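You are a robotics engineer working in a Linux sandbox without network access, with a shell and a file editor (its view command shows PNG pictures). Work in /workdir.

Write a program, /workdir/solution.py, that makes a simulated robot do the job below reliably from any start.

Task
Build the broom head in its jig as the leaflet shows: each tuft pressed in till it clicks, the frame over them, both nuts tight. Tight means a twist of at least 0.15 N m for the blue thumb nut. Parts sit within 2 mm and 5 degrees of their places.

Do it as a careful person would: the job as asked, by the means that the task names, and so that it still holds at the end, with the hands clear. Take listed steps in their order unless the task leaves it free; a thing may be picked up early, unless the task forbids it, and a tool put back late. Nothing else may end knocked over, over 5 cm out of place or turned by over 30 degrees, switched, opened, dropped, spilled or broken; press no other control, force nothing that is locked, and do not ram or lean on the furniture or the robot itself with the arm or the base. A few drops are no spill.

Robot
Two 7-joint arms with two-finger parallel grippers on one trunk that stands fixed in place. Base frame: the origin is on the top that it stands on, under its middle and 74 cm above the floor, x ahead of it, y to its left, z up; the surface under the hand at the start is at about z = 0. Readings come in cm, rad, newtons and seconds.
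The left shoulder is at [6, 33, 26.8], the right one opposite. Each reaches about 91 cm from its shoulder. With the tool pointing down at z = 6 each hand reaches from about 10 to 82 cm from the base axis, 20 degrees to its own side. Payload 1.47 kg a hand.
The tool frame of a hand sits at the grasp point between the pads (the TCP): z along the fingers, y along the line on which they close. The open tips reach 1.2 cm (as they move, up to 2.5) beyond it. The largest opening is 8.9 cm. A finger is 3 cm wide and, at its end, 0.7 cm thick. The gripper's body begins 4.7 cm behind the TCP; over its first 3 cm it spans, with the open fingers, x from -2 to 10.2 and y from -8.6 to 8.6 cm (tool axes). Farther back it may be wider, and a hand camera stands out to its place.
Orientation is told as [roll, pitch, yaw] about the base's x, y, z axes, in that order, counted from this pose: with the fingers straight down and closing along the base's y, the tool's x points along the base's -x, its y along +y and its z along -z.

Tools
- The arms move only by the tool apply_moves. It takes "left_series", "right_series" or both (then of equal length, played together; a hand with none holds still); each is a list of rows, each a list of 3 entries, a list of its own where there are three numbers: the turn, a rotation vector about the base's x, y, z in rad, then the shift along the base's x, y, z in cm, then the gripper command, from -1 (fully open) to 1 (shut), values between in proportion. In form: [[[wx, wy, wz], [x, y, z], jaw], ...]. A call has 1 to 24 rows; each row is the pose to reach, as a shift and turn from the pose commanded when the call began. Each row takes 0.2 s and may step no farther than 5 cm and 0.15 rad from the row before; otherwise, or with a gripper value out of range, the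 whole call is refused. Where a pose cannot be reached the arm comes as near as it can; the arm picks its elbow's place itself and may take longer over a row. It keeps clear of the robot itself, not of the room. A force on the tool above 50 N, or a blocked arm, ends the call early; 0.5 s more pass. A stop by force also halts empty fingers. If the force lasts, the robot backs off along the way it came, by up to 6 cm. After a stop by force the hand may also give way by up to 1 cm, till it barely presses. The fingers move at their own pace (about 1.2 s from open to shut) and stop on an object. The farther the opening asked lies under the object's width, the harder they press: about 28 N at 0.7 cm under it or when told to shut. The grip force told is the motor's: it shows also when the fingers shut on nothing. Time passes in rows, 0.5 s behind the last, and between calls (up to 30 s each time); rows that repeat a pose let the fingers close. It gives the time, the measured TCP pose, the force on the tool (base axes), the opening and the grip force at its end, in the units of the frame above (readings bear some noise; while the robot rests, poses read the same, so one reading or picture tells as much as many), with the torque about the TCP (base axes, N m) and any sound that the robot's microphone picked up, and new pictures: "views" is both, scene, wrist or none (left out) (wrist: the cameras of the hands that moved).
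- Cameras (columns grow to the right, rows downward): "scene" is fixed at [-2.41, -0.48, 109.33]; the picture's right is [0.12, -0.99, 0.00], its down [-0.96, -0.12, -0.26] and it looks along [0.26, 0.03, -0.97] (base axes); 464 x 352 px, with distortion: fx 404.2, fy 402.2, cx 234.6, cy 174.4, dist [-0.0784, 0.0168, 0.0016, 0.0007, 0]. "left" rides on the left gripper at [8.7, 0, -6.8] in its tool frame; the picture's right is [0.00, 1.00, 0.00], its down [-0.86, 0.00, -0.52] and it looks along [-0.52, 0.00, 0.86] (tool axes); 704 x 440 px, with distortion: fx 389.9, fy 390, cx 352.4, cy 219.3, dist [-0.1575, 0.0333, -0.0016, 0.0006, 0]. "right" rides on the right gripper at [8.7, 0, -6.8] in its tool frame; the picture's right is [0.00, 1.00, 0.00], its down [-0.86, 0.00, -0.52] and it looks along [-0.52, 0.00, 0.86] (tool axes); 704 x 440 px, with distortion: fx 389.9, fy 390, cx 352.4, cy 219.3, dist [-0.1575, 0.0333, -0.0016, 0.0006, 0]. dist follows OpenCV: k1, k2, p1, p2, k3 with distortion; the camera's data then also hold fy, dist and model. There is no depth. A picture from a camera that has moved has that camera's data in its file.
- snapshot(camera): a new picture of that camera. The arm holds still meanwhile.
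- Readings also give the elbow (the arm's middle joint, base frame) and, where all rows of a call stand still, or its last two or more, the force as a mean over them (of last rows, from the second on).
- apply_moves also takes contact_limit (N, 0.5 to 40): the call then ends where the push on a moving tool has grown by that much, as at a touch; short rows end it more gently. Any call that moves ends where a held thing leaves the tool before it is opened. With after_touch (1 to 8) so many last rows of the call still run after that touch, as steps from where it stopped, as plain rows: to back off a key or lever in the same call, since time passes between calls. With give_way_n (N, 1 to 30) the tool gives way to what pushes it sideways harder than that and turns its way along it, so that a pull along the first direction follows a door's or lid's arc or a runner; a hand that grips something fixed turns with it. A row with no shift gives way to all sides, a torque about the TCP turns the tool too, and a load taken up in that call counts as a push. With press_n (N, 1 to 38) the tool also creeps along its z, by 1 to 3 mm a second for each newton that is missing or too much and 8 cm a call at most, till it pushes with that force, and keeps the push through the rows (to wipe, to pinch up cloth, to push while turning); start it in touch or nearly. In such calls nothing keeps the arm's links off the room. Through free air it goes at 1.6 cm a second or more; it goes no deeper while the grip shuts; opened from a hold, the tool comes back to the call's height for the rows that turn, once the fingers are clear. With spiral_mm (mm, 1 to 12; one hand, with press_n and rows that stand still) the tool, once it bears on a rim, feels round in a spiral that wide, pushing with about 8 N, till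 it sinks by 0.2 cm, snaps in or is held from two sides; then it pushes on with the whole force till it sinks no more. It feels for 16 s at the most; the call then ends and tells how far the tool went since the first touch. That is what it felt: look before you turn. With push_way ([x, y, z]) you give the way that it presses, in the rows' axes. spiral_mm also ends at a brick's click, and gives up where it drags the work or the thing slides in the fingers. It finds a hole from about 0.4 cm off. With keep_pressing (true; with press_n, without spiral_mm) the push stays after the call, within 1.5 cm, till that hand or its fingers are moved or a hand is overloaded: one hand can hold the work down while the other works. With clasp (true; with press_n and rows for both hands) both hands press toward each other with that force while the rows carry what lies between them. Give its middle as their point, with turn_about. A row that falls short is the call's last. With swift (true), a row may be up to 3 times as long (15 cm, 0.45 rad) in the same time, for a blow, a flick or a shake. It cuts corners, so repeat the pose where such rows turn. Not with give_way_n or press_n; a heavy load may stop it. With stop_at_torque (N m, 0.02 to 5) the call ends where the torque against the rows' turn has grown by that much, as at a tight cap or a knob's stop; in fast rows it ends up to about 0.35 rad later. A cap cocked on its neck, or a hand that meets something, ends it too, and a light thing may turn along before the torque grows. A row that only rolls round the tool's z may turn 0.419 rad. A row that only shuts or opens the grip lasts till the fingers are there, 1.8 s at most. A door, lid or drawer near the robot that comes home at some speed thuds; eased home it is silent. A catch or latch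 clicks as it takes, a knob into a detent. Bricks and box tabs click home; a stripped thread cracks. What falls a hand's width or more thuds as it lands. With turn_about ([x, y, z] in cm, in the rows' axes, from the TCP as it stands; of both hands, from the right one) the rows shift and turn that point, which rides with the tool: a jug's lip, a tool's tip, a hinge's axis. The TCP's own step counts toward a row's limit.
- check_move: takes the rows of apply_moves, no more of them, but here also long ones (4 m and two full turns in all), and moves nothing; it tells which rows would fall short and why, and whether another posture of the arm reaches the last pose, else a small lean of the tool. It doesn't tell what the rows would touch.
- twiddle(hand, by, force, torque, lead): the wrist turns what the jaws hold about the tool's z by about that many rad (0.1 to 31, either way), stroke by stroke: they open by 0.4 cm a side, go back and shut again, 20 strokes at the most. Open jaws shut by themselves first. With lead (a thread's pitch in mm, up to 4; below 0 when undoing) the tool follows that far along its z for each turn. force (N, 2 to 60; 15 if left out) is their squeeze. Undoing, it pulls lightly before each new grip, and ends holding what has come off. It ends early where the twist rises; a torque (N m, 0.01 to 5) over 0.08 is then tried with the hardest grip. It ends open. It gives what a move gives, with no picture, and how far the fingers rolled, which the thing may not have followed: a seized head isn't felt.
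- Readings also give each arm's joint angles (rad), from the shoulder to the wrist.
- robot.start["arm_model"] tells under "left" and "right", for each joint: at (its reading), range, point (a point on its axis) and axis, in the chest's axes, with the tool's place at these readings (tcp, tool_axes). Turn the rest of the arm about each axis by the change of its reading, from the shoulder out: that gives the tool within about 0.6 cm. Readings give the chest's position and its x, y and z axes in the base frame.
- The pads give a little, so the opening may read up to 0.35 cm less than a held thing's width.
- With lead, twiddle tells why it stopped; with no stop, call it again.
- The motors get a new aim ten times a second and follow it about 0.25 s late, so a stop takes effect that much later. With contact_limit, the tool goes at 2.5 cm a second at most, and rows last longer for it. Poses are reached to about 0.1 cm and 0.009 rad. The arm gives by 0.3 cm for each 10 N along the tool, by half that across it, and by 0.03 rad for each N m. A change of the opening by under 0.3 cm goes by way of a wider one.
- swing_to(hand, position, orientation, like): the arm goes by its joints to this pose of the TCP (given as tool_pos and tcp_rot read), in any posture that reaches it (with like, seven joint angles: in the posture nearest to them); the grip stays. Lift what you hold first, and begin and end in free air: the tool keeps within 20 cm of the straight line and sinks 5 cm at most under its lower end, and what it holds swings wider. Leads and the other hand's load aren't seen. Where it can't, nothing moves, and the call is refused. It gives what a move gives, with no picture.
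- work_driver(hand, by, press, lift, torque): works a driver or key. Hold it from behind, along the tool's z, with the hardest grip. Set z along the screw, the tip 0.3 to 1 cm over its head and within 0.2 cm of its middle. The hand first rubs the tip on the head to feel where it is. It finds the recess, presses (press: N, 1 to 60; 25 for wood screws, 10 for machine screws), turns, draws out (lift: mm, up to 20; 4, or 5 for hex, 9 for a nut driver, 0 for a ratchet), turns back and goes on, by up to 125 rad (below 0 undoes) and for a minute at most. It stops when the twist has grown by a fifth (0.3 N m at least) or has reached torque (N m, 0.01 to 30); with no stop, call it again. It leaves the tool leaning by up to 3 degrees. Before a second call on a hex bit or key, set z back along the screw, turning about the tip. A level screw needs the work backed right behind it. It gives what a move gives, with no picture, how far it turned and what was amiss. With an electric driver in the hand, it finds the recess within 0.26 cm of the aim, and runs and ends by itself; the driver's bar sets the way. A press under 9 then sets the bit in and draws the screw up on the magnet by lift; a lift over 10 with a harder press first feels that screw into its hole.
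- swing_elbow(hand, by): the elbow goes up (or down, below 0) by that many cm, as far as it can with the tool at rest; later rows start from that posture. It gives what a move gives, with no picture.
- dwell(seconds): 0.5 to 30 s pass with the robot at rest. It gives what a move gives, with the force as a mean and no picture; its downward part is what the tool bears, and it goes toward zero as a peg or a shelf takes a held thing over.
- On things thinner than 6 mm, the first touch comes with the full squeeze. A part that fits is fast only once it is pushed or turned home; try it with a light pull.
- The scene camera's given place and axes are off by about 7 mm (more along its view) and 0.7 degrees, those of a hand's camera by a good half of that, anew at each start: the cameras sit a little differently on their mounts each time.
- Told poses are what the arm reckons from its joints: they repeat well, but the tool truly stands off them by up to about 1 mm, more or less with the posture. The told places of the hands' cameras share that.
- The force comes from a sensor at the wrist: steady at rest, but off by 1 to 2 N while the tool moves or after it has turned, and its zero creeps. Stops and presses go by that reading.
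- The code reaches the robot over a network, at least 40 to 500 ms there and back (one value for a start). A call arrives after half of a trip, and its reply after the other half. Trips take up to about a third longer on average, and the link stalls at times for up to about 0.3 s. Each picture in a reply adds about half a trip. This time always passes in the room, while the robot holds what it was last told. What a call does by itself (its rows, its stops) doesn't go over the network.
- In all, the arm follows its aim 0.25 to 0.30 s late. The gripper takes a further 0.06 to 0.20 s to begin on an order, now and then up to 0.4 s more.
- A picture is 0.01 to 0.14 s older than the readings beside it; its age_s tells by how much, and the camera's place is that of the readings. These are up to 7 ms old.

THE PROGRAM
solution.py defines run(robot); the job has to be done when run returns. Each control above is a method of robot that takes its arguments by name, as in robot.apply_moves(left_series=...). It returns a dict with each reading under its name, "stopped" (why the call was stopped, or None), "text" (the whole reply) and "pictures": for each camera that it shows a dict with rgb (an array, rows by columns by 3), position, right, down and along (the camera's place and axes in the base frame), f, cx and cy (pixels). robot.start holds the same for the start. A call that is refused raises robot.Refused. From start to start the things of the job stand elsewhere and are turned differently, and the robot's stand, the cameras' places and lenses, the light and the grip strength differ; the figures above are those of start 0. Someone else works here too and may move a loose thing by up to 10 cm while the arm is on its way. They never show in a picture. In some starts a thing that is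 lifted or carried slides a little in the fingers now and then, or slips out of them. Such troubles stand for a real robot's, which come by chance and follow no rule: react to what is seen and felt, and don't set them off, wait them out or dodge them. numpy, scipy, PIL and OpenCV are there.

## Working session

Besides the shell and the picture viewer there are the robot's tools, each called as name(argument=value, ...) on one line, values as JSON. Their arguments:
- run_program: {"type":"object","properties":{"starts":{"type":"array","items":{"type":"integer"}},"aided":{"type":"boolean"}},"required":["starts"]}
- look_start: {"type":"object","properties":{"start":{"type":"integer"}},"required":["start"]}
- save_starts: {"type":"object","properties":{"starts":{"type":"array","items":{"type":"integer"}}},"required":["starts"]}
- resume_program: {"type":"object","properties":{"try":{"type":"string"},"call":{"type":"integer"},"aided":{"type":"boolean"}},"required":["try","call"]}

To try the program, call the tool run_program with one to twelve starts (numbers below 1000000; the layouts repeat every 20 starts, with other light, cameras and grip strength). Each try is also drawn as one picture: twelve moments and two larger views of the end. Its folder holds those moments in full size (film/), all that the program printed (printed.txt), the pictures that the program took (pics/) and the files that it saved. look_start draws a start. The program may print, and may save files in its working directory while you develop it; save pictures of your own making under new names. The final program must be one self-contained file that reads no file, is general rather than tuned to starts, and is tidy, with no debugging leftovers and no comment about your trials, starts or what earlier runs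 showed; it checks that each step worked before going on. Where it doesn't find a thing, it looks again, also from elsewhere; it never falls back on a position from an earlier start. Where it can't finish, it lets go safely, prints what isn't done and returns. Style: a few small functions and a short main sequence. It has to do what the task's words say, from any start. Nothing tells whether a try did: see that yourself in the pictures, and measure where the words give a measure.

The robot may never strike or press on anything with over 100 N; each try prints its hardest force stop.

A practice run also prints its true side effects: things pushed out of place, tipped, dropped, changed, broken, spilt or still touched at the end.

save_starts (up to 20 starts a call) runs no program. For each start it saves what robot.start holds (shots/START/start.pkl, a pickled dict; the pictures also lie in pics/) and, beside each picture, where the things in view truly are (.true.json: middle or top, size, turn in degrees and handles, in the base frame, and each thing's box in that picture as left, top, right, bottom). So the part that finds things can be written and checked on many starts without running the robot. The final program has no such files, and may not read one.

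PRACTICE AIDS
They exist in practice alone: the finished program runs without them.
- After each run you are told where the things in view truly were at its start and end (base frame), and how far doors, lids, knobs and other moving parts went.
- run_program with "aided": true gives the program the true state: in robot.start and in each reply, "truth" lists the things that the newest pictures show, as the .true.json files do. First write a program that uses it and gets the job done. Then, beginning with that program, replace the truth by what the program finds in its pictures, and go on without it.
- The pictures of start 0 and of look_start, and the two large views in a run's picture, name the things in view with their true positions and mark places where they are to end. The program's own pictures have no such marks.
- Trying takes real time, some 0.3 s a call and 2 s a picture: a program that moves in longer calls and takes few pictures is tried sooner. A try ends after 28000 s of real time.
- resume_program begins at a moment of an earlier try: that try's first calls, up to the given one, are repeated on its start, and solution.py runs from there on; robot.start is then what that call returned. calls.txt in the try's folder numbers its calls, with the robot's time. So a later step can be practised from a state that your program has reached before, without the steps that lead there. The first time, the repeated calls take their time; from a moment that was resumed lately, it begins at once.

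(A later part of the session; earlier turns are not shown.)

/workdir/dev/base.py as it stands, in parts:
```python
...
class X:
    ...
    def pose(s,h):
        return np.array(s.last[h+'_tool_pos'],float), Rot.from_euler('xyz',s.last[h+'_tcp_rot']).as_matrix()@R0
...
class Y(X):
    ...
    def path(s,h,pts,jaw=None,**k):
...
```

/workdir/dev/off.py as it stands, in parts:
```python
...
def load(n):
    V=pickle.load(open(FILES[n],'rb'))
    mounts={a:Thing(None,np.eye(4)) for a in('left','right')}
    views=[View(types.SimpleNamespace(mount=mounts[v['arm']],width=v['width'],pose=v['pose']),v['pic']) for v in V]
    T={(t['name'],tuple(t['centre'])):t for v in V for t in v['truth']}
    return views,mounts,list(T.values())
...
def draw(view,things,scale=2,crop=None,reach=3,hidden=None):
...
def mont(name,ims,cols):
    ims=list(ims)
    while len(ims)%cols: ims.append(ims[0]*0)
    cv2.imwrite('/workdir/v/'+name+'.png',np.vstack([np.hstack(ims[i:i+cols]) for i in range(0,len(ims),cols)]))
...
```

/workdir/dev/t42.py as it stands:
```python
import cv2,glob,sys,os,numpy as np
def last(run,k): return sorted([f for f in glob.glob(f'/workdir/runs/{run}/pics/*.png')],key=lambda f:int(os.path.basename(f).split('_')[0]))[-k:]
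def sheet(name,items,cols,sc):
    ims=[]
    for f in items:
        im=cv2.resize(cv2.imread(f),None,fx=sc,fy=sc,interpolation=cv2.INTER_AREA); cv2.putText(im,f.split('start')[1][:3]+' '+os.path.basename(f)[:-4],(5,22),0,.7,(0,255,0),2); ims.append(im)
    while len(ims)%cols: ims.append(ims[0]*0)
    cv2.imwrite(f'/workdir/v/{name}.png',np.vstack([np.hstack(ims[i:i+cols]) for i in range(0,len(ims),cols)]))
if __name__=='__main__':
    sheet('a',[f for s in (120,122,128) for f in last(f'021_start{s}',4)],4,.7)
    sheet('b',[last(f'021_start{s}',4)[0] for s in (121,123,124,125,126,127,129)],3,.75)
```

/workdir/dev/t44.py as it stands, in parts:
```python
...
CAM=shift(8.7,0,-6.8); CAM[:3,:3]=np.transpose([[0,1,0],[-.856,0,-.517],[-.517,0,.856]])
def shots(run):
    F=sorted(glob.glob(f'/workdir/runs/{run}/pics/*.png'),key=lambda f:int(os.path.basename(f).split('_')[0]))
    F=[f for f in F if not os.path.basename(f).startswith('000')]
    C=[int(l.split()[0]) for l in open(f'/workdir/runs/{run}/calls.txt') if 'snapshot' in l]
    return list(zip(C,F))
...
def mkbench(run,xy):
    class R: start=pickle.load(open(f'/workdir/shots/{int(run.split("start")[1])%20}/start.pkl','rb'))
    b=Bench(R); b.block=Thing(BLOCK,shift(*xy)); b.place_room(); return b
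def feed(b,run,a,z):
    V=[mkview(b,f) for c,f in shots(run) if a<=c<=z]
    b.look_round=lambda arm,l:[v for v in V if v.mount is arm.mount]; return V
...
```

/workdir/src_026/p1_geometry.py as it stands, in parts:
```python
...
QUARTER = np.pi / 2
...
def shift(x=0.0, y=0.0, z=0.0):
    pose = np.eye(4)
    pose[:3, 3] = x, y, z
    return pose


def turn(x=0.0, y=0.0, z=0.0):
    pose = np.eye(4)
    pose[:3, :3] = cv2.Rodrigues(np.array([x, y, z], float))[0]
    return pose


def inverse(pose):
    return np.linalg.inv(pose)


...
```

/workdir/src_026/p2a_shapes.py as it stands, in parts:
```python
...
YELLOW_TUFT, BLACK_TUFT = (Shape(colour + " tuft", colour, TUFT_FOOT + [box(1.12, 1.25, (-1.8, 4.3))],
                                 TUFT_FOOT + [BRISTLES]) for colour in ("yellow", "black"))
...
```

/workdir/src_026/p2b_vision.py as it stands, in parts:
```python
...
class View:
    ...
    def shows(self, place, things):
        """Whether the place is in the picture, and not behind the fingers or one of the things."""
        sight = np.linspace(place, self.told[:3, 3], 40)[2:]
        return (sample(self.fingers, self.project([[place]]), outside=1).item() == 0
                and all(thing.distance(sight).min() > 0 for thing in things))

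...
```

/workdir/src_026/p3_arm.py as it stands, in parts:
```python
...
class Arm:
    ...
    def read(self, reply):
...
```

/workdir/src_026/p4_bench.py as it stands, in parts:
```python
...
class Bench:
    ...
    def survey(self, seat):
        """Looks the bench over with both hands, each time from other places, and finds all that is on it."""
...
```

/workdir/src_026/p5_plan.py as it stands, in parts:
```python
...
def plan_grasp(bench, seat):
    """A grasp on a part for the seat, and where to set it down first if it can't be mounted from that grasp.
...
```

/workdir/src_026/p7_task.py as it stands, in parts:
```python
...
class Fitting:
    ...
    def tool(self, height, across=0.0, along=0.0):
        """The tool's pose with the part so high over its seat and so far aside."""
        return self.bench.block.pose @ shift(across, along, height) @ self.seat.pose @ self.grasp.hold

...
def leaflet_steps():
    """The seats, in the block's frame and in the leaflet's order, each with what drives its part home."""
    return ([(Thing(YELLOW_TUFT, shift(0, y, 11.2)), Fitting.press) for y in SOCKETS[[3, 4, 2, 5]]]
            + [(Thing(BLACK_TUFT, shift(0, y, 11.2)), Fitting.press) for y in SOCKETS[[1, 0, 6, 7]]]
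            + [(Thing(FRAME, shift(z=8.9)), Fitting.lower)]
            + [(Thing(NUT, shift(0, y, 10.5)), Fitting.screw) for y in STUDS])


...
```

View /workdir/runs/026_start144/film.png

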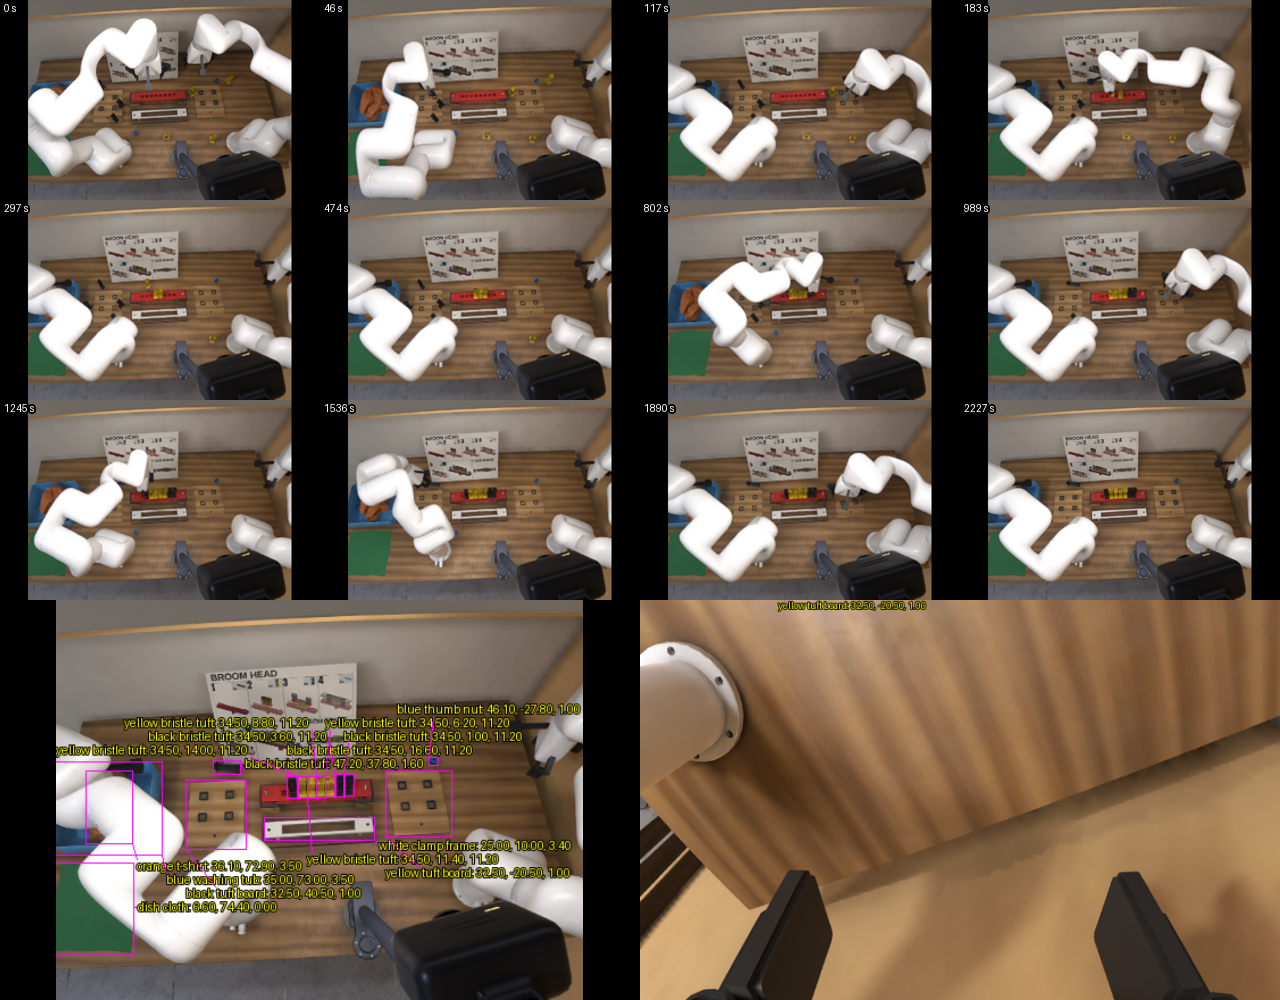

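```bash
cd /workdir && cat dev/off.py; cat > dev/t50.py <<'E'
import sys; sys.path.insert(0,'/workdir/dev')
src=open('/workdir/dev/t44.py').read().split("if __name__")[0]; exec(src)
from t42 import sheet
run='026_start144'
S=shots(run)
T={int(l.split()[0]):float(l.split()[1]) for l in open(f'/workdir/runs/{run}/calls.txt')}
low=[]
for c,f in S:
    p=json.load(open(f[:-3]+'json')); P=shift(*p['position']); P[:3,:3]=np.transpose([p['right'],p['down'],p['along']]); tool=P@inverse(CAM)
    if tool[2,3]<26: 
        print(c,T[c],os.path.basename(f),tool[:3,3].round(1),tool[:3,2].round(2),'aim',(tool@shift(z=6))[:3,3].round(1)); low.append((c,f))
E
python3 dev/t50.py | tail -40
```

```text
import glob,pickle,sys,time,types
exec(''.join(open(f).read() for f in sorted(glob.glob('/workdir/src/p*.py'))))
np.set_printoptions(suppress=True,precision=2,linewidth=200)
FILES={int(f.split('start')[1].split('/')[0])%20:f for f in sorted(glob.glob('/workdir/runs/01[12]_*/views.pkl'))}
def load(n):
    V=pickle.load(open(FILES[n],'rb'))
    mounts={a:Thing(None,np.eye(4)) for a in('left','right')}
    views=[View(types.SimpleNamespace(mount=mounts[v['arm']],width=v['width'],pose=v['pose']),v['pic']) for v in V]
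    T={(t['name'],tuple(t['centre'])):t for v in V for t in v['truth']}
    return views,mounts,list(T.values())
def tp(t): return shift(*t['centre'])@turn(z=np.radians(t['yaw']))
def draw(view,things,scale=2,crop=None,reach=3,hidden=None):
    im=cv2.resize(view.picture['rgb'][:,:,::-1],None,fx=scale,fy=scale,interpolation=cv2.INTER_CUBIC)
    P=[]
    for t in things:
        p,o,m=view.edges(t,reach,view.fingers if hidden is None else hidden)
        uv=(view.project(moved(t.pose,p))+.5)*scale-.5
        for q,mm in zip(uv,m): cv2.circle(im,tuple(np.round(q*8).astype(int)),8,(0,255,0) if abs(mm)<1 else (255,255,0) if np.isfinite(mm) else (255,0,255),-1,cv2.LINE_AA,3)
    if crop:
        c=(view.project(things[0].place)+.5)*scale
        im=cv2.getRectSubPix(im,(crop,crop),tuple(map(float,np.round(c)+.5)))
    return im[::-1,::-1]
def mont(name,ims,cols):
    ims=list(ims)
    while len(ims)%cols: ims.append(ims[0]*0)
    cv2.imwrite('/workdir/v/'+name+'.png',np.vstack([np.hstack(ims[i:i+cols]) for i in range(0,len(ims),cols)]))
def calib(views,mounts,T):
    B=[t for t in T if 'block' in t['name']][0]['centre']
    block=Thing(BLOCK,shift(B[0]+.3,B[1]-.3,0)); frame=Thing(FRAME,shift(B[0]-9.5+.3,B[1]+.3,3.4))
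    q=refine({block:ON_THE_LEVEL,frame:ON_THE_LEVEL,**{m:MOUNT_PLAY for m in mounts.values()}},views,reaches=(14,10,6,4,3,2))
    return block,frame,q,B
def lv(run,i):
    d=pickle.load(open(f'/workdir/runs/{run}/v{i:03d}.pkl' if not isinstance(i,str) else i,'rb'))
    pic={**d['pic'],'rgb':cv2.imdecode(d['pic']['rgb'],1)}
    v=View(types.SimpleNamespace(mount=Thing(None,d['mount']),width=d['width'],pose=d['pose']),pic); v.d=d; G=globals()
    v.tool=d['pose']; v.truth=d['truth'] or []
    if d['block'] is not None:
        v.block=Thing(BLOCK,d['block']); v.head=[Thing(G[k],d['block']@p) for k,p in d['mounted']]
    v.part=None; v.holds=False
    if d['grasp']:
        k,p,hold,v.holds=d['grasp']; v.part=Thing(G[k],d['pose']@inverse(hold) if v.holds else p)
    return v
def true_of(v,th):
    key={'yellow':'yellow br','black':'black br','blue':'nut','white':'frame','red':'block'}[th.shape.colour]
    c=[t for t in v.truth if key in t['name']]
    return min(c,key=lambda t:np.linalg.norm(th.place-t['centre'])) if c else None
79 124.6 096_right.png [ 45.1 -35.3  14.2] [ 0. -0. -1.] aim [ 45.1 -35.3   8.2]
93 143.2 112_right.png [34.4  6.3 18.5] [ 0.01  0.   -1.  ] aim [34.4  6.3 12.5]
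106 164.5 128_right.png [ 37.6 -10.8  14.1] [-0. -0. -1.] aim [ 37.6 -10.8   8.1]
120 184.1 144_right.png [34.4 14.  18.4] [ 0. -0. -1.] aim [34.5 14.  12.4]
135 225.9 162_left.png [14.2  6.4 13.8] [-0.38  0.08 -0.92] aim [11.9  6.9  8.2]
146 242.0 174_left.png [44.5 16.2 11.3] [-0.   -0.38 -0.92] aim [44.5 13.9  5.7]
226 370.0 261_left.png [44.6 16.6 14.1] [-0.  0. -1.] aim [44.6 16.6  8.1]
240 390.2 276_left.png [34.4  3.7 18.3] [ 0.  0. -1.] aim [34.4  3.7 12.3]
319 545.7 364_right.png [ 14.4 -19.   11. ] [-0.86  0.08 -0.5 ] aim [  9.2 -18.5   8. ]
330 562.6 375_right.png [ 47.5 -20.   11. ] [-0.    0.87 -0.5 ] aim [ 47.5 -14.8   8. ]
410 692.0 459_right.png [ 46.9 -19.3  14.2] [-0.    0.01 -1.  ] aim [ 46.9 -19.3   8.2]
424 712.4 473_right.png [34.4 16.6 18.5] [-0.  0. -1.] aim [34.4 16.6 12.5]
434 725.1 484_right.png [34.5 16.6 18.4] [-0.    0.01 -1.  ] aim [34.4 16.7 12.4]
444 737.4 494_right.png [34.5 16.6 18.3] [-0.  0. -1.] aim [34.5 16.6 12.3]
454 749.5 504_right.png [34.4 16.6 18.4] [-0.  0. -1.] aim [34.4 16.6 12.4]
469 778.7 520_left.png [45.4 45.3 14.1] [-0. -0. -1.] aim [45.4 45.3  8.1]
483 799.3 534_left.png [34.5  1.  18.4] [-0.  0. -1.] aim [34.5  1.1 12.4]
496 821.6 548_left.png [32.9 51.7 14.1] [-0. -0. -1.] aim [32.9 51.7  8.1]
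510 841.8 562_left.png [34.4 -1.5 18.4] [-0. -0. -1.] aim [34.3 -1.6 12.4]
520 854.4 573_left.png [34.7 -1.6 18.1] [ 0.   -0.01 -1.  ] aim [34.7 -1.6 12.1]
530 866.7 583_left.png [34.7 -1.5 18. ] [ 0. -0. -1.] aim [34.7 -1.6 12. ]
543 897.3 597_left.png [33.1 31.  14.9] [-0.19  0.18 -0.97] aim [31.9 32.1  9.1]
621 1017.1 677_left.png [25.9 37.8 14.3] [-0.36 -0.35 -0.87] aim [23.7 35.7  9.1]
632 1036.7 688_left.png [47.5 50.8 11.2] [-0.    0.5  -0.87] aim [47.5 53.8  6. ]
712 1161.6 771_left.png [46.9 51.3 14.1] [-0.   -0.01 -1.  ] aim [46.9 51.3  8.1]
726 1179.8 785_left.png [34.5 19.1 18.4] [-0.01  0.01 -1.  ] aim [34.4 19.2 12.4]
736 1191.8 795_left.png [34.6 19.3 18.5] [ 0.  0. -1.] aim [34.7 19.3 12.5]
746 1204.1 805_left.png [34.6 19.3 18.4] [-0.    0.01 -1.  ] aim [34.6 19.3 12.4]
759 1255.4 819_left.png [48.3 44.3  8.8] [-0.06 -0.25 -0.97] aim [47.9 42.7  3. ]
837 1387.3 899_left.png [48.3 44.2  9. ] [-0.06 -0.25 -0.97] aim [48.  42.7  3.2]
919 1531.1 982_left.png [48.4 45.6  8.2] [-0.09 -0.49 -0.87] aim [47.8 42.7  3. ]
997 1665.6 1062_left.png [48.4 45.4  8.3] [-0.09 -0.49 -0.87] aim [47.9 42.5  3.1]
1079 1802.2 1146_left.png [48.6 47.3  7.3] [-0.11 -0.7  -0.71] aim [47.9 43.1  3. ]
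1157 1933.0 1225_left.png [48.6 47.3  7.3] [-0.11 -0.7  -0.71] aim [47.9 43.2  3.1]
1239 2076.1 1308_left.png [48.  41.7 10.2] [-0.  0. -1.] aim [48.  41.7  4.2]
1317 2208.2 1388_left.png [47.8 41.8 10.2] [-0.  0. -1.] aim [47.8 41.8  4.2]
```

```bash
cd /workdir && cat > dev/t51.py <<'E'
import sys; sys.path.insert(0,'/workdir/dev')
src=open('/workdir/dev/t44.py').read().split("if __name__")[0]; exec(src)
from t42 import sheet
run='026_start144'
sheet('a',[f'/workdir/runs/{run}/pics/{n}_left.png' for n in (819,982,1146,1308)],2,1.0)
b=mkbench(run,(34.5,10)); st=[s for s,_ in leaflet_steps()]
for s in st[:8]: s.pose=s.pose@turn(z=QUARTER)
feed(b,run,11,76); b.survey(st[0]); b.mounted=st[:7]
out=[]
for a,z in ((762,834),(840,916),(1242,1314)):
    V=feed(b,run,a,z); b.survey(st[7])
    p=[p for p in b.loose if p.shape is BLACK_TUFT]
    print(len(V),[(q.place,q.axis,q.pose[:3,0],q.bottom) for q in p])
    print([(f.shape.name,f.place) for f in b.fixtures])
    g,sp=plan_grasp(b,st[7]); tool=g.part.pose@g.hold; print(g.arm.name,g.effort,g.width,tool[:3,3],tool[:3,2],g.hold[:3,3])
    if a==762:
        ims=[draw(v,p,3,360) for v in V if v.shows(p[0].place,[])]
        mont('b',ims,4)
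        pickle.dump(p[0].pose,open('/tmp/p144.pkl','wb'))
E
time python3 dev/t51.py
```

```text
15 [(array([47.16, 37.89,  1.6 ]), array([-0.16, -0.98, -0.07]), array([-0.99,  0.16,  0.01]), np.float64(-0.07275812821730865))]
[('leaflet', array([49.37, 17.81,  0.  ])), ('tuft board', array([ 32.5 , -20.44,   0.  ])), ('tuft board', array([ 32.5 , -20.44,   0.  ])), ('tuft board', array([32.49, 40.57,  0.  ])), ('tuft board', array([32.49, 40.57,  0.  ]))]
left 6.118713427400796 1.6 [47.96 42.66  3.12] [-0.06 -0.25 -0.97] [ 0.   -1.16 -4.93]
16 [(array([47.13, 37.82,  1.58]), array([-0.16, -0.98, -0.07]), array([-0.99,  0.16,  0.01]), np.float64(-0.10075601985546156))]
[('leaflet', array([49.35, 17.82,  0.  ])), ('tuft board', array([ 32.5 , -20.44,   0.  ])), ('tuft board', array([ 32.5 , -20.44,   0.  ])), ('tuft board', array([32.5 , 40.54,  0.  ])), ('tuft board', array([32.5 , 40.54,  0.  ]))]
left 6.3533709933726445 1.6 [47.94 42.59  3.08] [-0.05 -0.25 -0.97] [-0.   -1.16 -4.93]
15 [(array([47.16, 37.84,  1.57]), array([-0.16, -0.98, -0.07]), array([ 0.99, -0.16, -0.  ]), np.float64(-0.08369925841015302))]
[('leaflet', array([49.41, 17.81,  0.  ])), ('tuft board', array([32.49, 40.55,  0.  ])), ('tuft board', array([32.49, 40.55,  0.  ])), ('tuft board', array([ 32.52, -20.43,   0.  ])), ('tuft board', array([ 32.52, -20.43,   0.  ]))]
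left 6.046636126085426 1.6 [47.93 42.61  3.09] [-0.04 -0.26 -0.97] [ 0.    1.16 -4.93]
real	2m38.713s
user	2m39.218s
sys	0m0.235s
```

View /workdir/v/a.png

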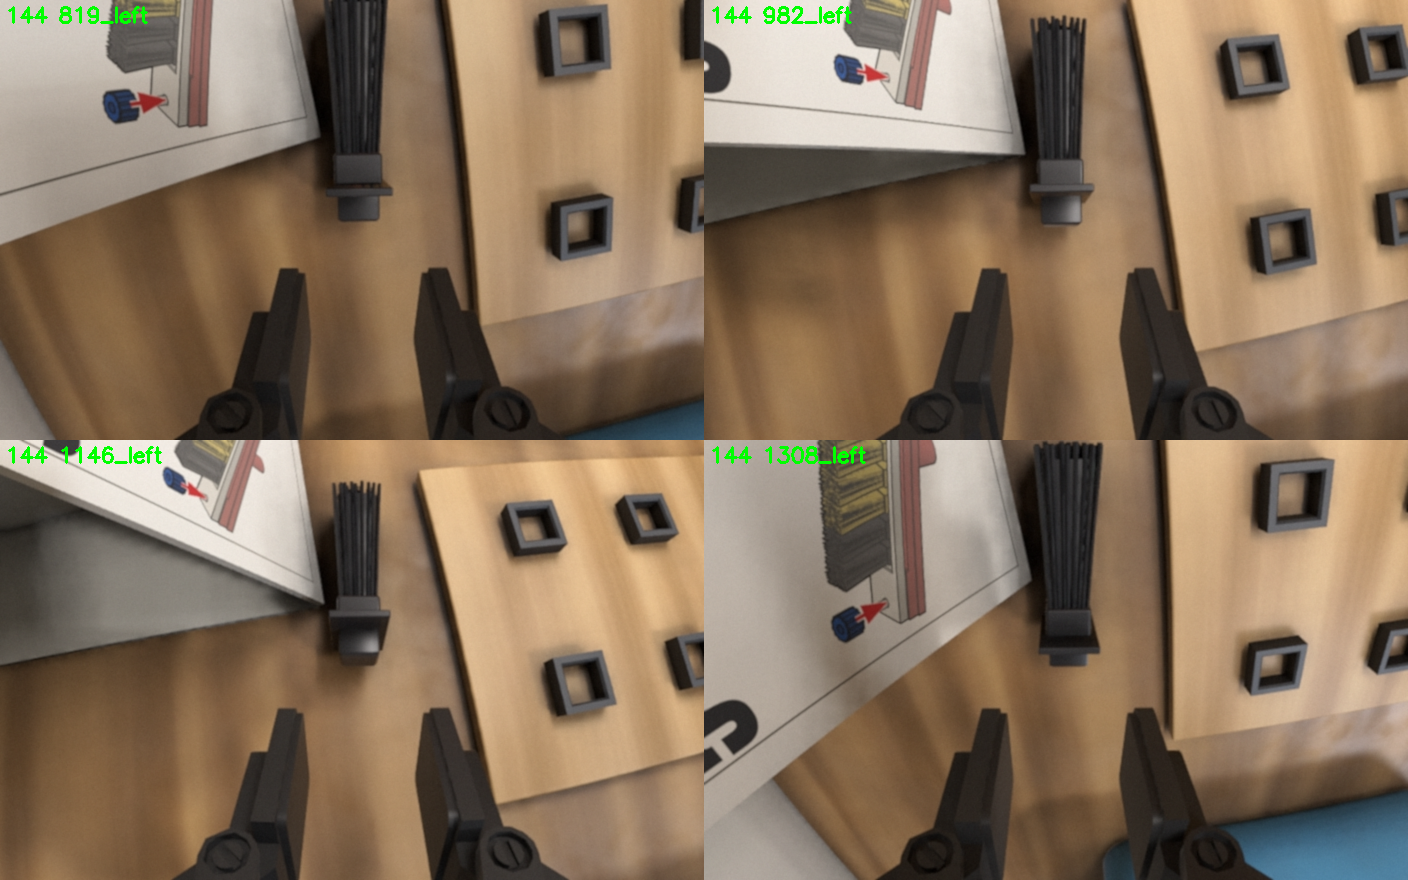

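View /workdir/v/b.png

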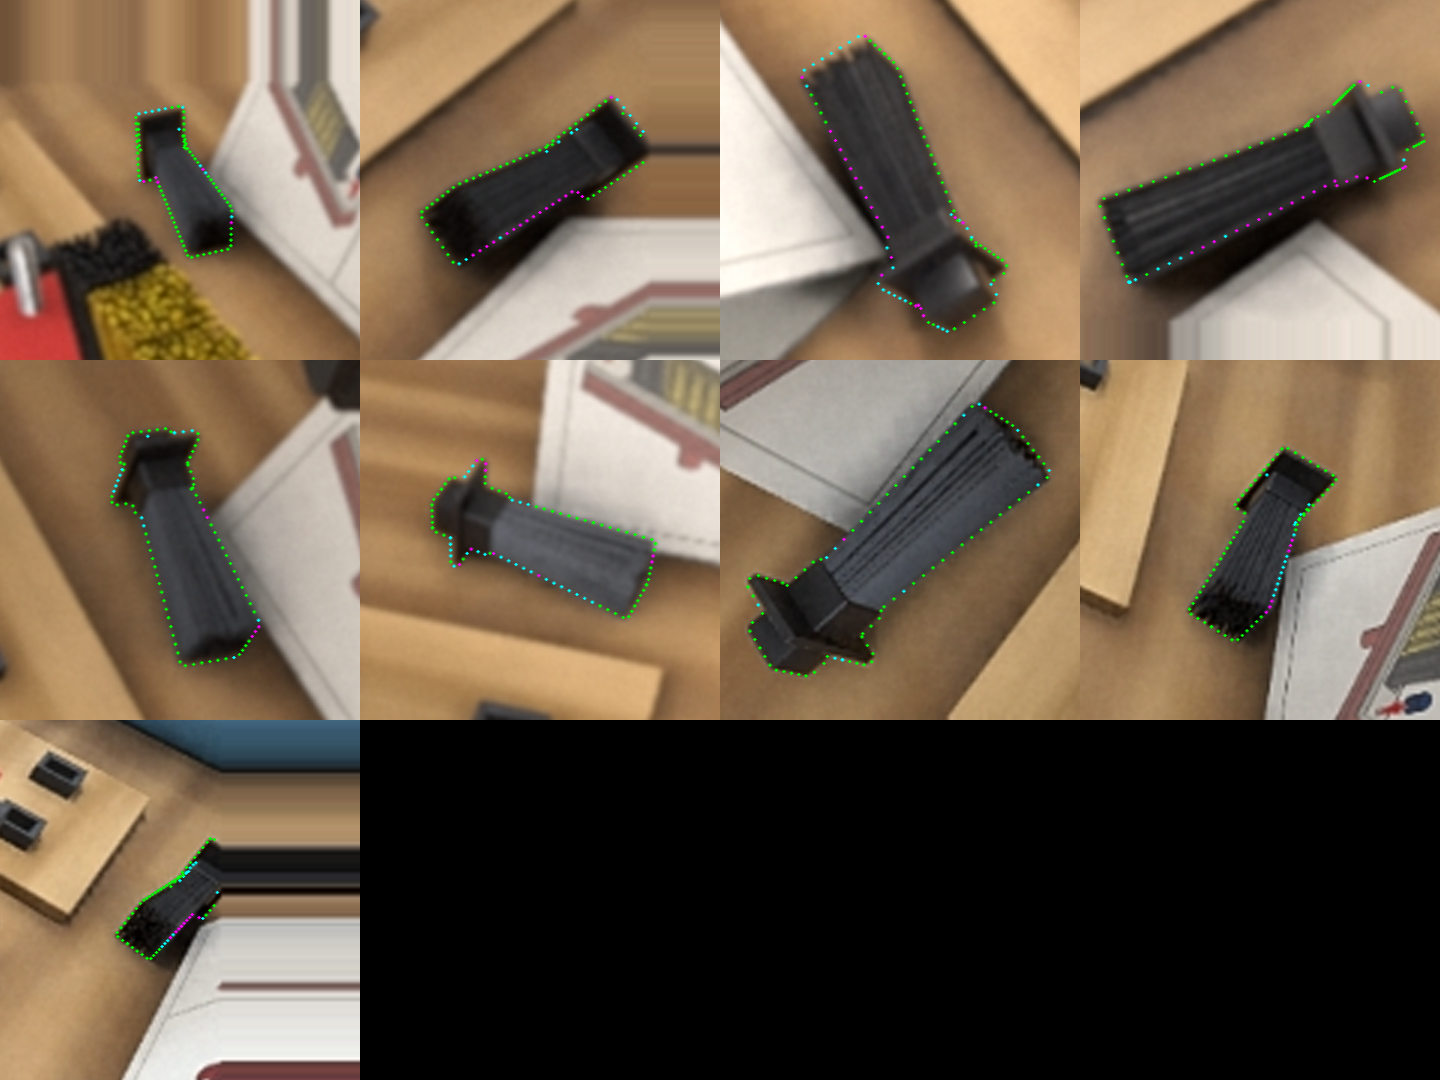

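```bash
cd /workdir; cat build.sh; ls . dev src | head -120 | tr '\n' ' '; echo; ls dev/*hook* hooks* 2>/dev/null; sed -i "s/^run='026_start144'/run=sys.argv[1]/" dev/t50.py; python3 dev/t50.py 026_start152 | tail -32; ls runs | grep -v "^02[1-6]" | tr '\n' ' '
```

```text
#!/bin/sh
cd /workdir && cat src/p*.py "$@" > solution.py
.: NOTES.md build.sh dev dump.py ed.py lg.sh m.py mont.py par.sh pics runs shots solution.py src src_013b src_014 src_015 src_016 src_020 src_021 src_026 start0 t1.py tr.sh v  dev: base.py bench13.pkl cam.py e1.py e2.py e3.py e4.py e5.py e6.py e7.py force.py goals.pkl log.py off.py p3_arm_cartesian.py probe.py resume.py solution_021.py solution_026.py stats.py t1.py t10.py t11.py t12.py t13.py t14.py t15.py t16.py t17.py t18.py t19.py t2.py t20.py t21.py t22.py t23.py t24.py t25.py t26.py t27.py t28.py t29.py t3.py t30.py t31.py t32.py t33.py t34.py t35.py t36.py t4.py t40.py t41.py t42.py t43.py t44.py t45.py t46.py t47.py t48.py t49.py t5.py t50.py t51.py t6.py t7.py t8.py t9.py  src: p1_geometry.py p2a_shapes.py p2b_vision.py p2c_search.py p3_arm.py p4_bench.py p5_plan.py p6_handling.py p7_task.py 
622 1195.3 679_left.png [39.5 13.9 18.5] [ 0.  0. -1.] aim [39.5 13.9 12.5]
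635 1227.8 692_left.png [29.  41.4 15. ] [-0.24  0.09 -0.97] aim [27.6 41.9  9.2]
646 1249.2 704_left.png [18.1 -6.7 11.3] [-0.22 -0.13 -0.97] aim [16.8 -7.5  5.5]
724 1394.8 784_right.png [18.6 -6.6 14.2] [-0. -0. -1.] aim [18.6 -6.6  8.2]
738 1418.2 798_right.png [39.6 16.7 18.5] [ 0.  0. -1.] aim [39.6 16.7 12.5]
821 1569.5 883_left.png [30.   5.1 11.4] [ 0. -0. -1.] aim [30.   5.1  5.4]
835 1591.2 897_left.png [39.5  5.1 20.7] [ 0.  0. -1.] aim [39.5  5.1 14.7]
868 1672.3 931_right.png [ 25.8 -21.3   8.8] [-0.26 -0.04 -0.97] aim [ 24.2 -21.5   3. ]
879 1692.8 942_right.png [18.5  7.6  6.1] [-0.22  0.13 -0.97] aim [17.2  8.4  0.3]
961 1842.2 1026_left.png [18.1  7.8  8.7] [ 0. -0. -1.] aim [18.1  7.8  2.7]
975 1866.2 1040_left.png [39.4 19.  16.2] [ 0.01  0.01 -1.  ] aim [39.5 19.1 10.2]
985 1881.1 1050_left.png [39.4 19.1 16.3] [-0. -0. -1.] aim [39.4 19.1 10.3]
995 1896.4 1061_left.png [39.4 19.  16.4] [ 0. -0. -1.] aim [39.4 19.  10.4]
1130 2170.1 1198_left.png [46.7 25.2  8.7] [-0.49 -0.11 -0.87] aim [43.8 24.5  3.5]
1207 2310.9 1276_left.png [50.  24.2  9. ] [ 0. -0. -1.] aim [50.  24.2  3. ]
1218 2330.9 1288_left.png [53.  34.5  6. ] [ 0.  0. -1.] aim [53.  34.5 -0. ]
1298 2473.5 1369_left.png [52.9 34.6  9. ] [ 0.  0. -1.] aim [52.9 34.6  3. ]
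1309 2496.6 1380_left.png [53.2 35.5  5.7] [-0.44 -0.76 -0.47] aim [50.5 30.9  2.8]
1389 2646.1 1461_left.png [52.9 35.1  8.8] [ 0.   -0.01 -1.  ] aim [52.9 35.   2.8]
1403 2672.3 1475_left.png [39.4 -9.2 16.3] [-0. -0. -1.] aim [39.4 -9.2 10.3]
1473 2822.5 1546_left.png [52.6 34.4  5.7] [ 0. -0. -1.] aim [52.6 34.4 -0.3]
1553 2981.8 1627_left.png [51.2 35.1  8.9] [ 0.11 -0.07 -0.99] aim [51.9 34.7  3. ]
1634 3140.3 1709_left.png [66.1 38.6  8.8] [ 0.23  0.13 -0.96] aim [67.5 39.3  3.1]
1645 3163.4 1720_left.png [52.5 34.3  6.1] [-0.12 -0.23 -0.97] aim [51.7 32.9  0.3]
1725 3309.6 1801_left.png [52.2 34.7  8.9] [ 0.  0. -1.] aim [52.3 34.7  2.9]
1807 3458.5 1884_left.png [60.8 33.9  8.7] [-0.15 -0.36 -0.92] aim [59.9 31.7  3.2]
1892 3622.6 1970_left.png [54.8 32.3  9. ] [ 0.08 -0.26 -0.96] aim [55.3 30.8  3.2]
1970 3772.6 2049_left.png [45.2 31.6  9.9] [-0.04  0.38 -0.92] aim [45.  33.9  4.4]
2055 3931.7 2135_left.png [49.2 17.4  9.3] [ 0. -0. -1.] aim [49.2 17.3  3.3]
2066 3955.1 2146_left.png [18.6 -5.5  6.3] [-0.43 -0.74 -0.52] aim [ 16.  -10.    3.2]
2144 4095.8 2224_right.png [18.3 -6.2  8.7] [ 0.  0. -1.] aim [18.4 -6.2  2.7]
2158 4119.4 2239_right.png [39.3 -9.1 16.3] [ 0.  0. -1.] aim [39.4 -9.1 10.3]
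002_start1 003_start0 004_start0 005_start1 005_start16 006_start16 007_start16 008_start1 009_start1 010_start16 011_start20 011_start23 011_start24 011_start25 011_start26 011_start29 011_start30 011_start31 011_start32 011_start33 011_start34 011_start37 012_start21 012_start22 012_start24 012_start27 012_start28 012_start31 012_start34 012_start35 012_start36 012_start37 012_start38 012_start39 013_start1 013_start15 013_start16 013_start19 014_start40 014_start43 014_start44 014_start45 014_start46 014_start48 014_start49 014_start51 014_start52 014_start53 014_start54 014_start57 015_start60 015_start62 015_start63 015_start64 015_start66 015_start68 015_start69 015_start70 015_start71 015_start72 015_start73 015_start78 016_start80 016_start81 016_start82 016_start85 016_start87 016_start92 016_start93 016_start94 016_start95 016_start96 016_start97 016_start99 017_start97 018_start95 019_start95 020_start101 020_start102 020_start106 020_start107 020_start108 020_start110 020_start111 020_start112 020_start115 020_start116 020_start118 020_start119 
```

```bash
cd /workdir && cat dev/resume.py dev/log.py; python3 - <<'E'
import sys; sys.path.insert(0,'dev')
from t42 import *
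r='/workdir/runs/026_start152/pics/'
sheet('a',[r+f'{n}_left.png' for n in (1198,1276,1369,1546,1627,1709,1720,1801,1884,1970,2049,2135)],3,.8)
E
awk '$1>=1725 && $1<=1735' runs/026_start152/calls.txt
```

```text
# ---- dev: resume from a saved state
def run(robot):
    robot.start.setdefault('arm_model',_pk.load(open('/workdir/shots/%d/start.pkl'%(int(_STATE.split('start')[1].split('/')[0])%20),'rb'))['arm_model'])
    b=Bench(robot); d=_pk.load(open('/workdir/runs/'+_STATE,'rb'))
    b.room,b.fixtures,b.loose,b.mounted,(b.block,)=[[Thing(globals()[k],p) for k,p in l] for l in d['lists']]
    for a,x,y in zip(b.arms,d['rest'],d['mounts']): a.rest=x; a.mount.pose=y
    step=leaflet_steps()[len(b.mounted)]; b.survey(step[0]); print(mount(b,*step)); b.clear_hands()


# ---- dev logging
import pickle as _pk, time as _time, traceback as _tb
np.set_printoptions(suppress=True,precision=2,linewidth=200)
_S=dict(t=0,truth={},n=0,bench=None,calls=0)
def L(*a):
    with open('log.txt','a') as f: print('%4d %6.0f'%(_S['calls'],_S['t']),*a,file=f)
def _truth(r):
    _S['t']=r.get('time',_S['t'])
    if _S['t']>3600: raise RuntimeError('cap')
    if r.get('truth'): _S['truth']=r['truth']
def _tr(th):
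    key={'yellow':'yellow br','black':'black br','blue':'nut','white':'frame','red':'block'}[th.shape.colour]
    c=[t for t in _S['truth'] if key in t['name']]
    if not c: return ''
    t=min(c,key=lambda t:np.linalg.norm(th.place-t['centre']))
    return 'err %s tilt %s/%.0f dyaw %.0f'%(th.place-t['centre'],t.get('tilt'),np.degrees(np.arccos(np.clip(th.pose[2,2],-1,1))),(np.degrees(heading(th.pose))-t['yaw']+45)%90-45)
_N={v:k for k,v in list(globals().items()) if isinstance(v,Shape)}
def _pack(ts): return [(_N[t.shape],t.pose.copy()) for t in ts]
def _wrap(owner,name,before=None,after=None):
    f=getattr(owner,name) if owner else globals()[name]
    def g(*a,**k):
        s=before(*a,**k) if before else None
        r=f(*a,**k)
        if after: after(r,s,*a,**k)
        return r
    if owner: setattr(owner,name,g)
    else: globals()[name]=g
def _rd(arm,r):
    _truth(r)
    if r.get('heard') or r.get('stopped'): L('     .',arm.name[0],r.get('heard'),(r.get('stopped') or '')[:150],r[arm.name+'_tool_pos'],r[arm.name+'_force'])
_wrap(Arm,'read',_rd)
def _cnt(*a,**k): _S['calls']+=1
_wrap(Arm,'order',_cnt)
def _look(self):
    self.play([self.pose]); r=self.robot.snapshot(camera=self.name); _truth(r); _cnt()
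    p=r['pictures'][self.name]; b=_S['bench']; _S['n']+=1
    d=dict(arm=self.name,pose=self.pose,width=self.width,pic={**p,'rgb':cv2.imencode('.png',p['rgb'])[1]},truth=r.get('truth'),mount=self.mount.pose,
      block=b.block and b.block.pose,mounted=_pack(b.mounted),grasp=b.grasp and (_N[b.grasp.part.shape],b.grasp.part.pose,b.grasp.hold,b.grasp.holds))
    _pk.dump(d,open('v%03d.pkl'%_S['n'],'wb'))
    return View(self,p)
Arm.look=_look
_wrap(Bench,'__init__',after=lambda r,s,b,rob:_S.update(bench=b))
_Q=[]
_wrap(None,'refine',after=lambda r,s,*a,**k:_Q.append(round(float(r),2)))
def _state(b):
    _pk.dump(dict(lists=[_pack(x) for x in(b.room,b.fixtures,b.loose,b.mounted,[b.block])],rest=[a.rest for a in b.arms],mounts=[a.mount.pose for a in b.arms],surveys=b.surveys),open('state%04d.pkl'%_S['calls'],'wb'))
def _sv(r,s,b,seat):
    L('SURVEY v%d-%d'%(s+1,_S['n']),'block',b.block.place[:2],_tr(b.block),'loose',len(b.loose),'mounted',len(b.mounted))
    for p in b.loose: L('       *',p.shape.name,p.place,_tr(p))
_wrap(Bench,'survey',lambda *a:_S['n'],_sv)
def _tk(b,g):
    _Q.clear(); L('  take',g.arm.name,g.part.shape.name,g.part.place,'tilt %.0f tool %.0f effort %.1f room %.1f'%(*np.degrees(np.arccos(np.clip([g.part.pose[2,2],-(g.part.pose@g.hold)[2,2]],-1,1))),g.effort,g.room)); return g.part.place.copy()
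_wrap(None,'take',_tk,lambda r,s,b,g:L('    taken v%d'%_S['n'],_Q[-1:],'w',g.arm.width,_tr(g.held)))
def _rh(r,s,g,view,covers=()):
    d=inverse(g.hold)@s; a=inverse(g.hold)[:3,3]-inverse(s)[:3,3]
    L('    hold v%d'%_S['n'],_Q[0],max(_Q),len(_Q)//17,'d',a,np.degrees(Rotation.from_matrix(d[:3,:3]).as_rotvec()).round(1),_tr(g.held))
_wrap(None,'refit_hold',lambda g,*a:(_Q.clear(),g.hold.copy())[1],_rh)
_wrap(Bench,'track_head',lambda b,*a:b.block.pose.copy(),lambda r,s,b,*a:L('    head',_Q[-1],(b.block.place-s[:3,3])[:2],'%.2f'%np.degrees(heading(b.block.pose)),_tr(b.block)[:18]))
def _td(r,s,arm,*a,**k):
    g=_S['bench'].grasp; L('    touch',a,'z %.2f>%.2f'%(s[2],g.held.place[2]),'xy',(g.held.place-s)[:2],'F',arm.force,_tr(g.held))
_wrap(Arm,'touch_down',lambda *a,**k:_S['bench'].grasp.held.place,_td)
_wrap(Bench,'part_at',after=lambda r,s,b,seat,v:r and L('    at_seat',r.place-b.on_block(seat).place,_Q[-1],_tr(r)))
_wrap(None,'set_down',lambda b,spot:L('  set_down',spot[:3,3]))
_wrap(Fitting,'stroke',after=lambda r,s,f,*a,**k:L('      stroke %.2f tw %.2f'%(r,f.arm.twist),'F',f.arm.force,'w',f.arm.width,'j7 %.2f'%f.arm.joints[6],_tr(f.bench.on_block(f.seat))))
def _mb(b,seat,*a):
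    if b.block: _state(b)
    L('MOUNT',len(b.mounted),seat.shape.name,seat.place)
_wrap(None,'mount',_mb,lambda r,s,b,seat,*a:L('  ->',r,_tr(b.on_block(seat)),'tw',[a.twist for a in b.arms]))
_wrap(None,'back_off',lambda b,seat:L('TROUBLE v%d'%_S['n'],_Q[-1:],_tb.format_exc().strip().split('\n')[-1][:400],[f.name for f in _tb.extract_tb(__import__('sys').exc_info()[2]) if f.name!='g']))
1725 3309.6 s snapshot
1726 3311.1 s apply_moves
1727 3314.4 s apply_moves
1728 3315.7 s apply_moves
1729 3316.9 s apply_moves
1730 3318.2 s apply_moves
1731 3320.0 s apply_moves
1732 3321.7 s apply_moves
1733 3323.8 s apply_moves
1734 3326.0 s apply_moves
1735 3332.3 s swing_to
```

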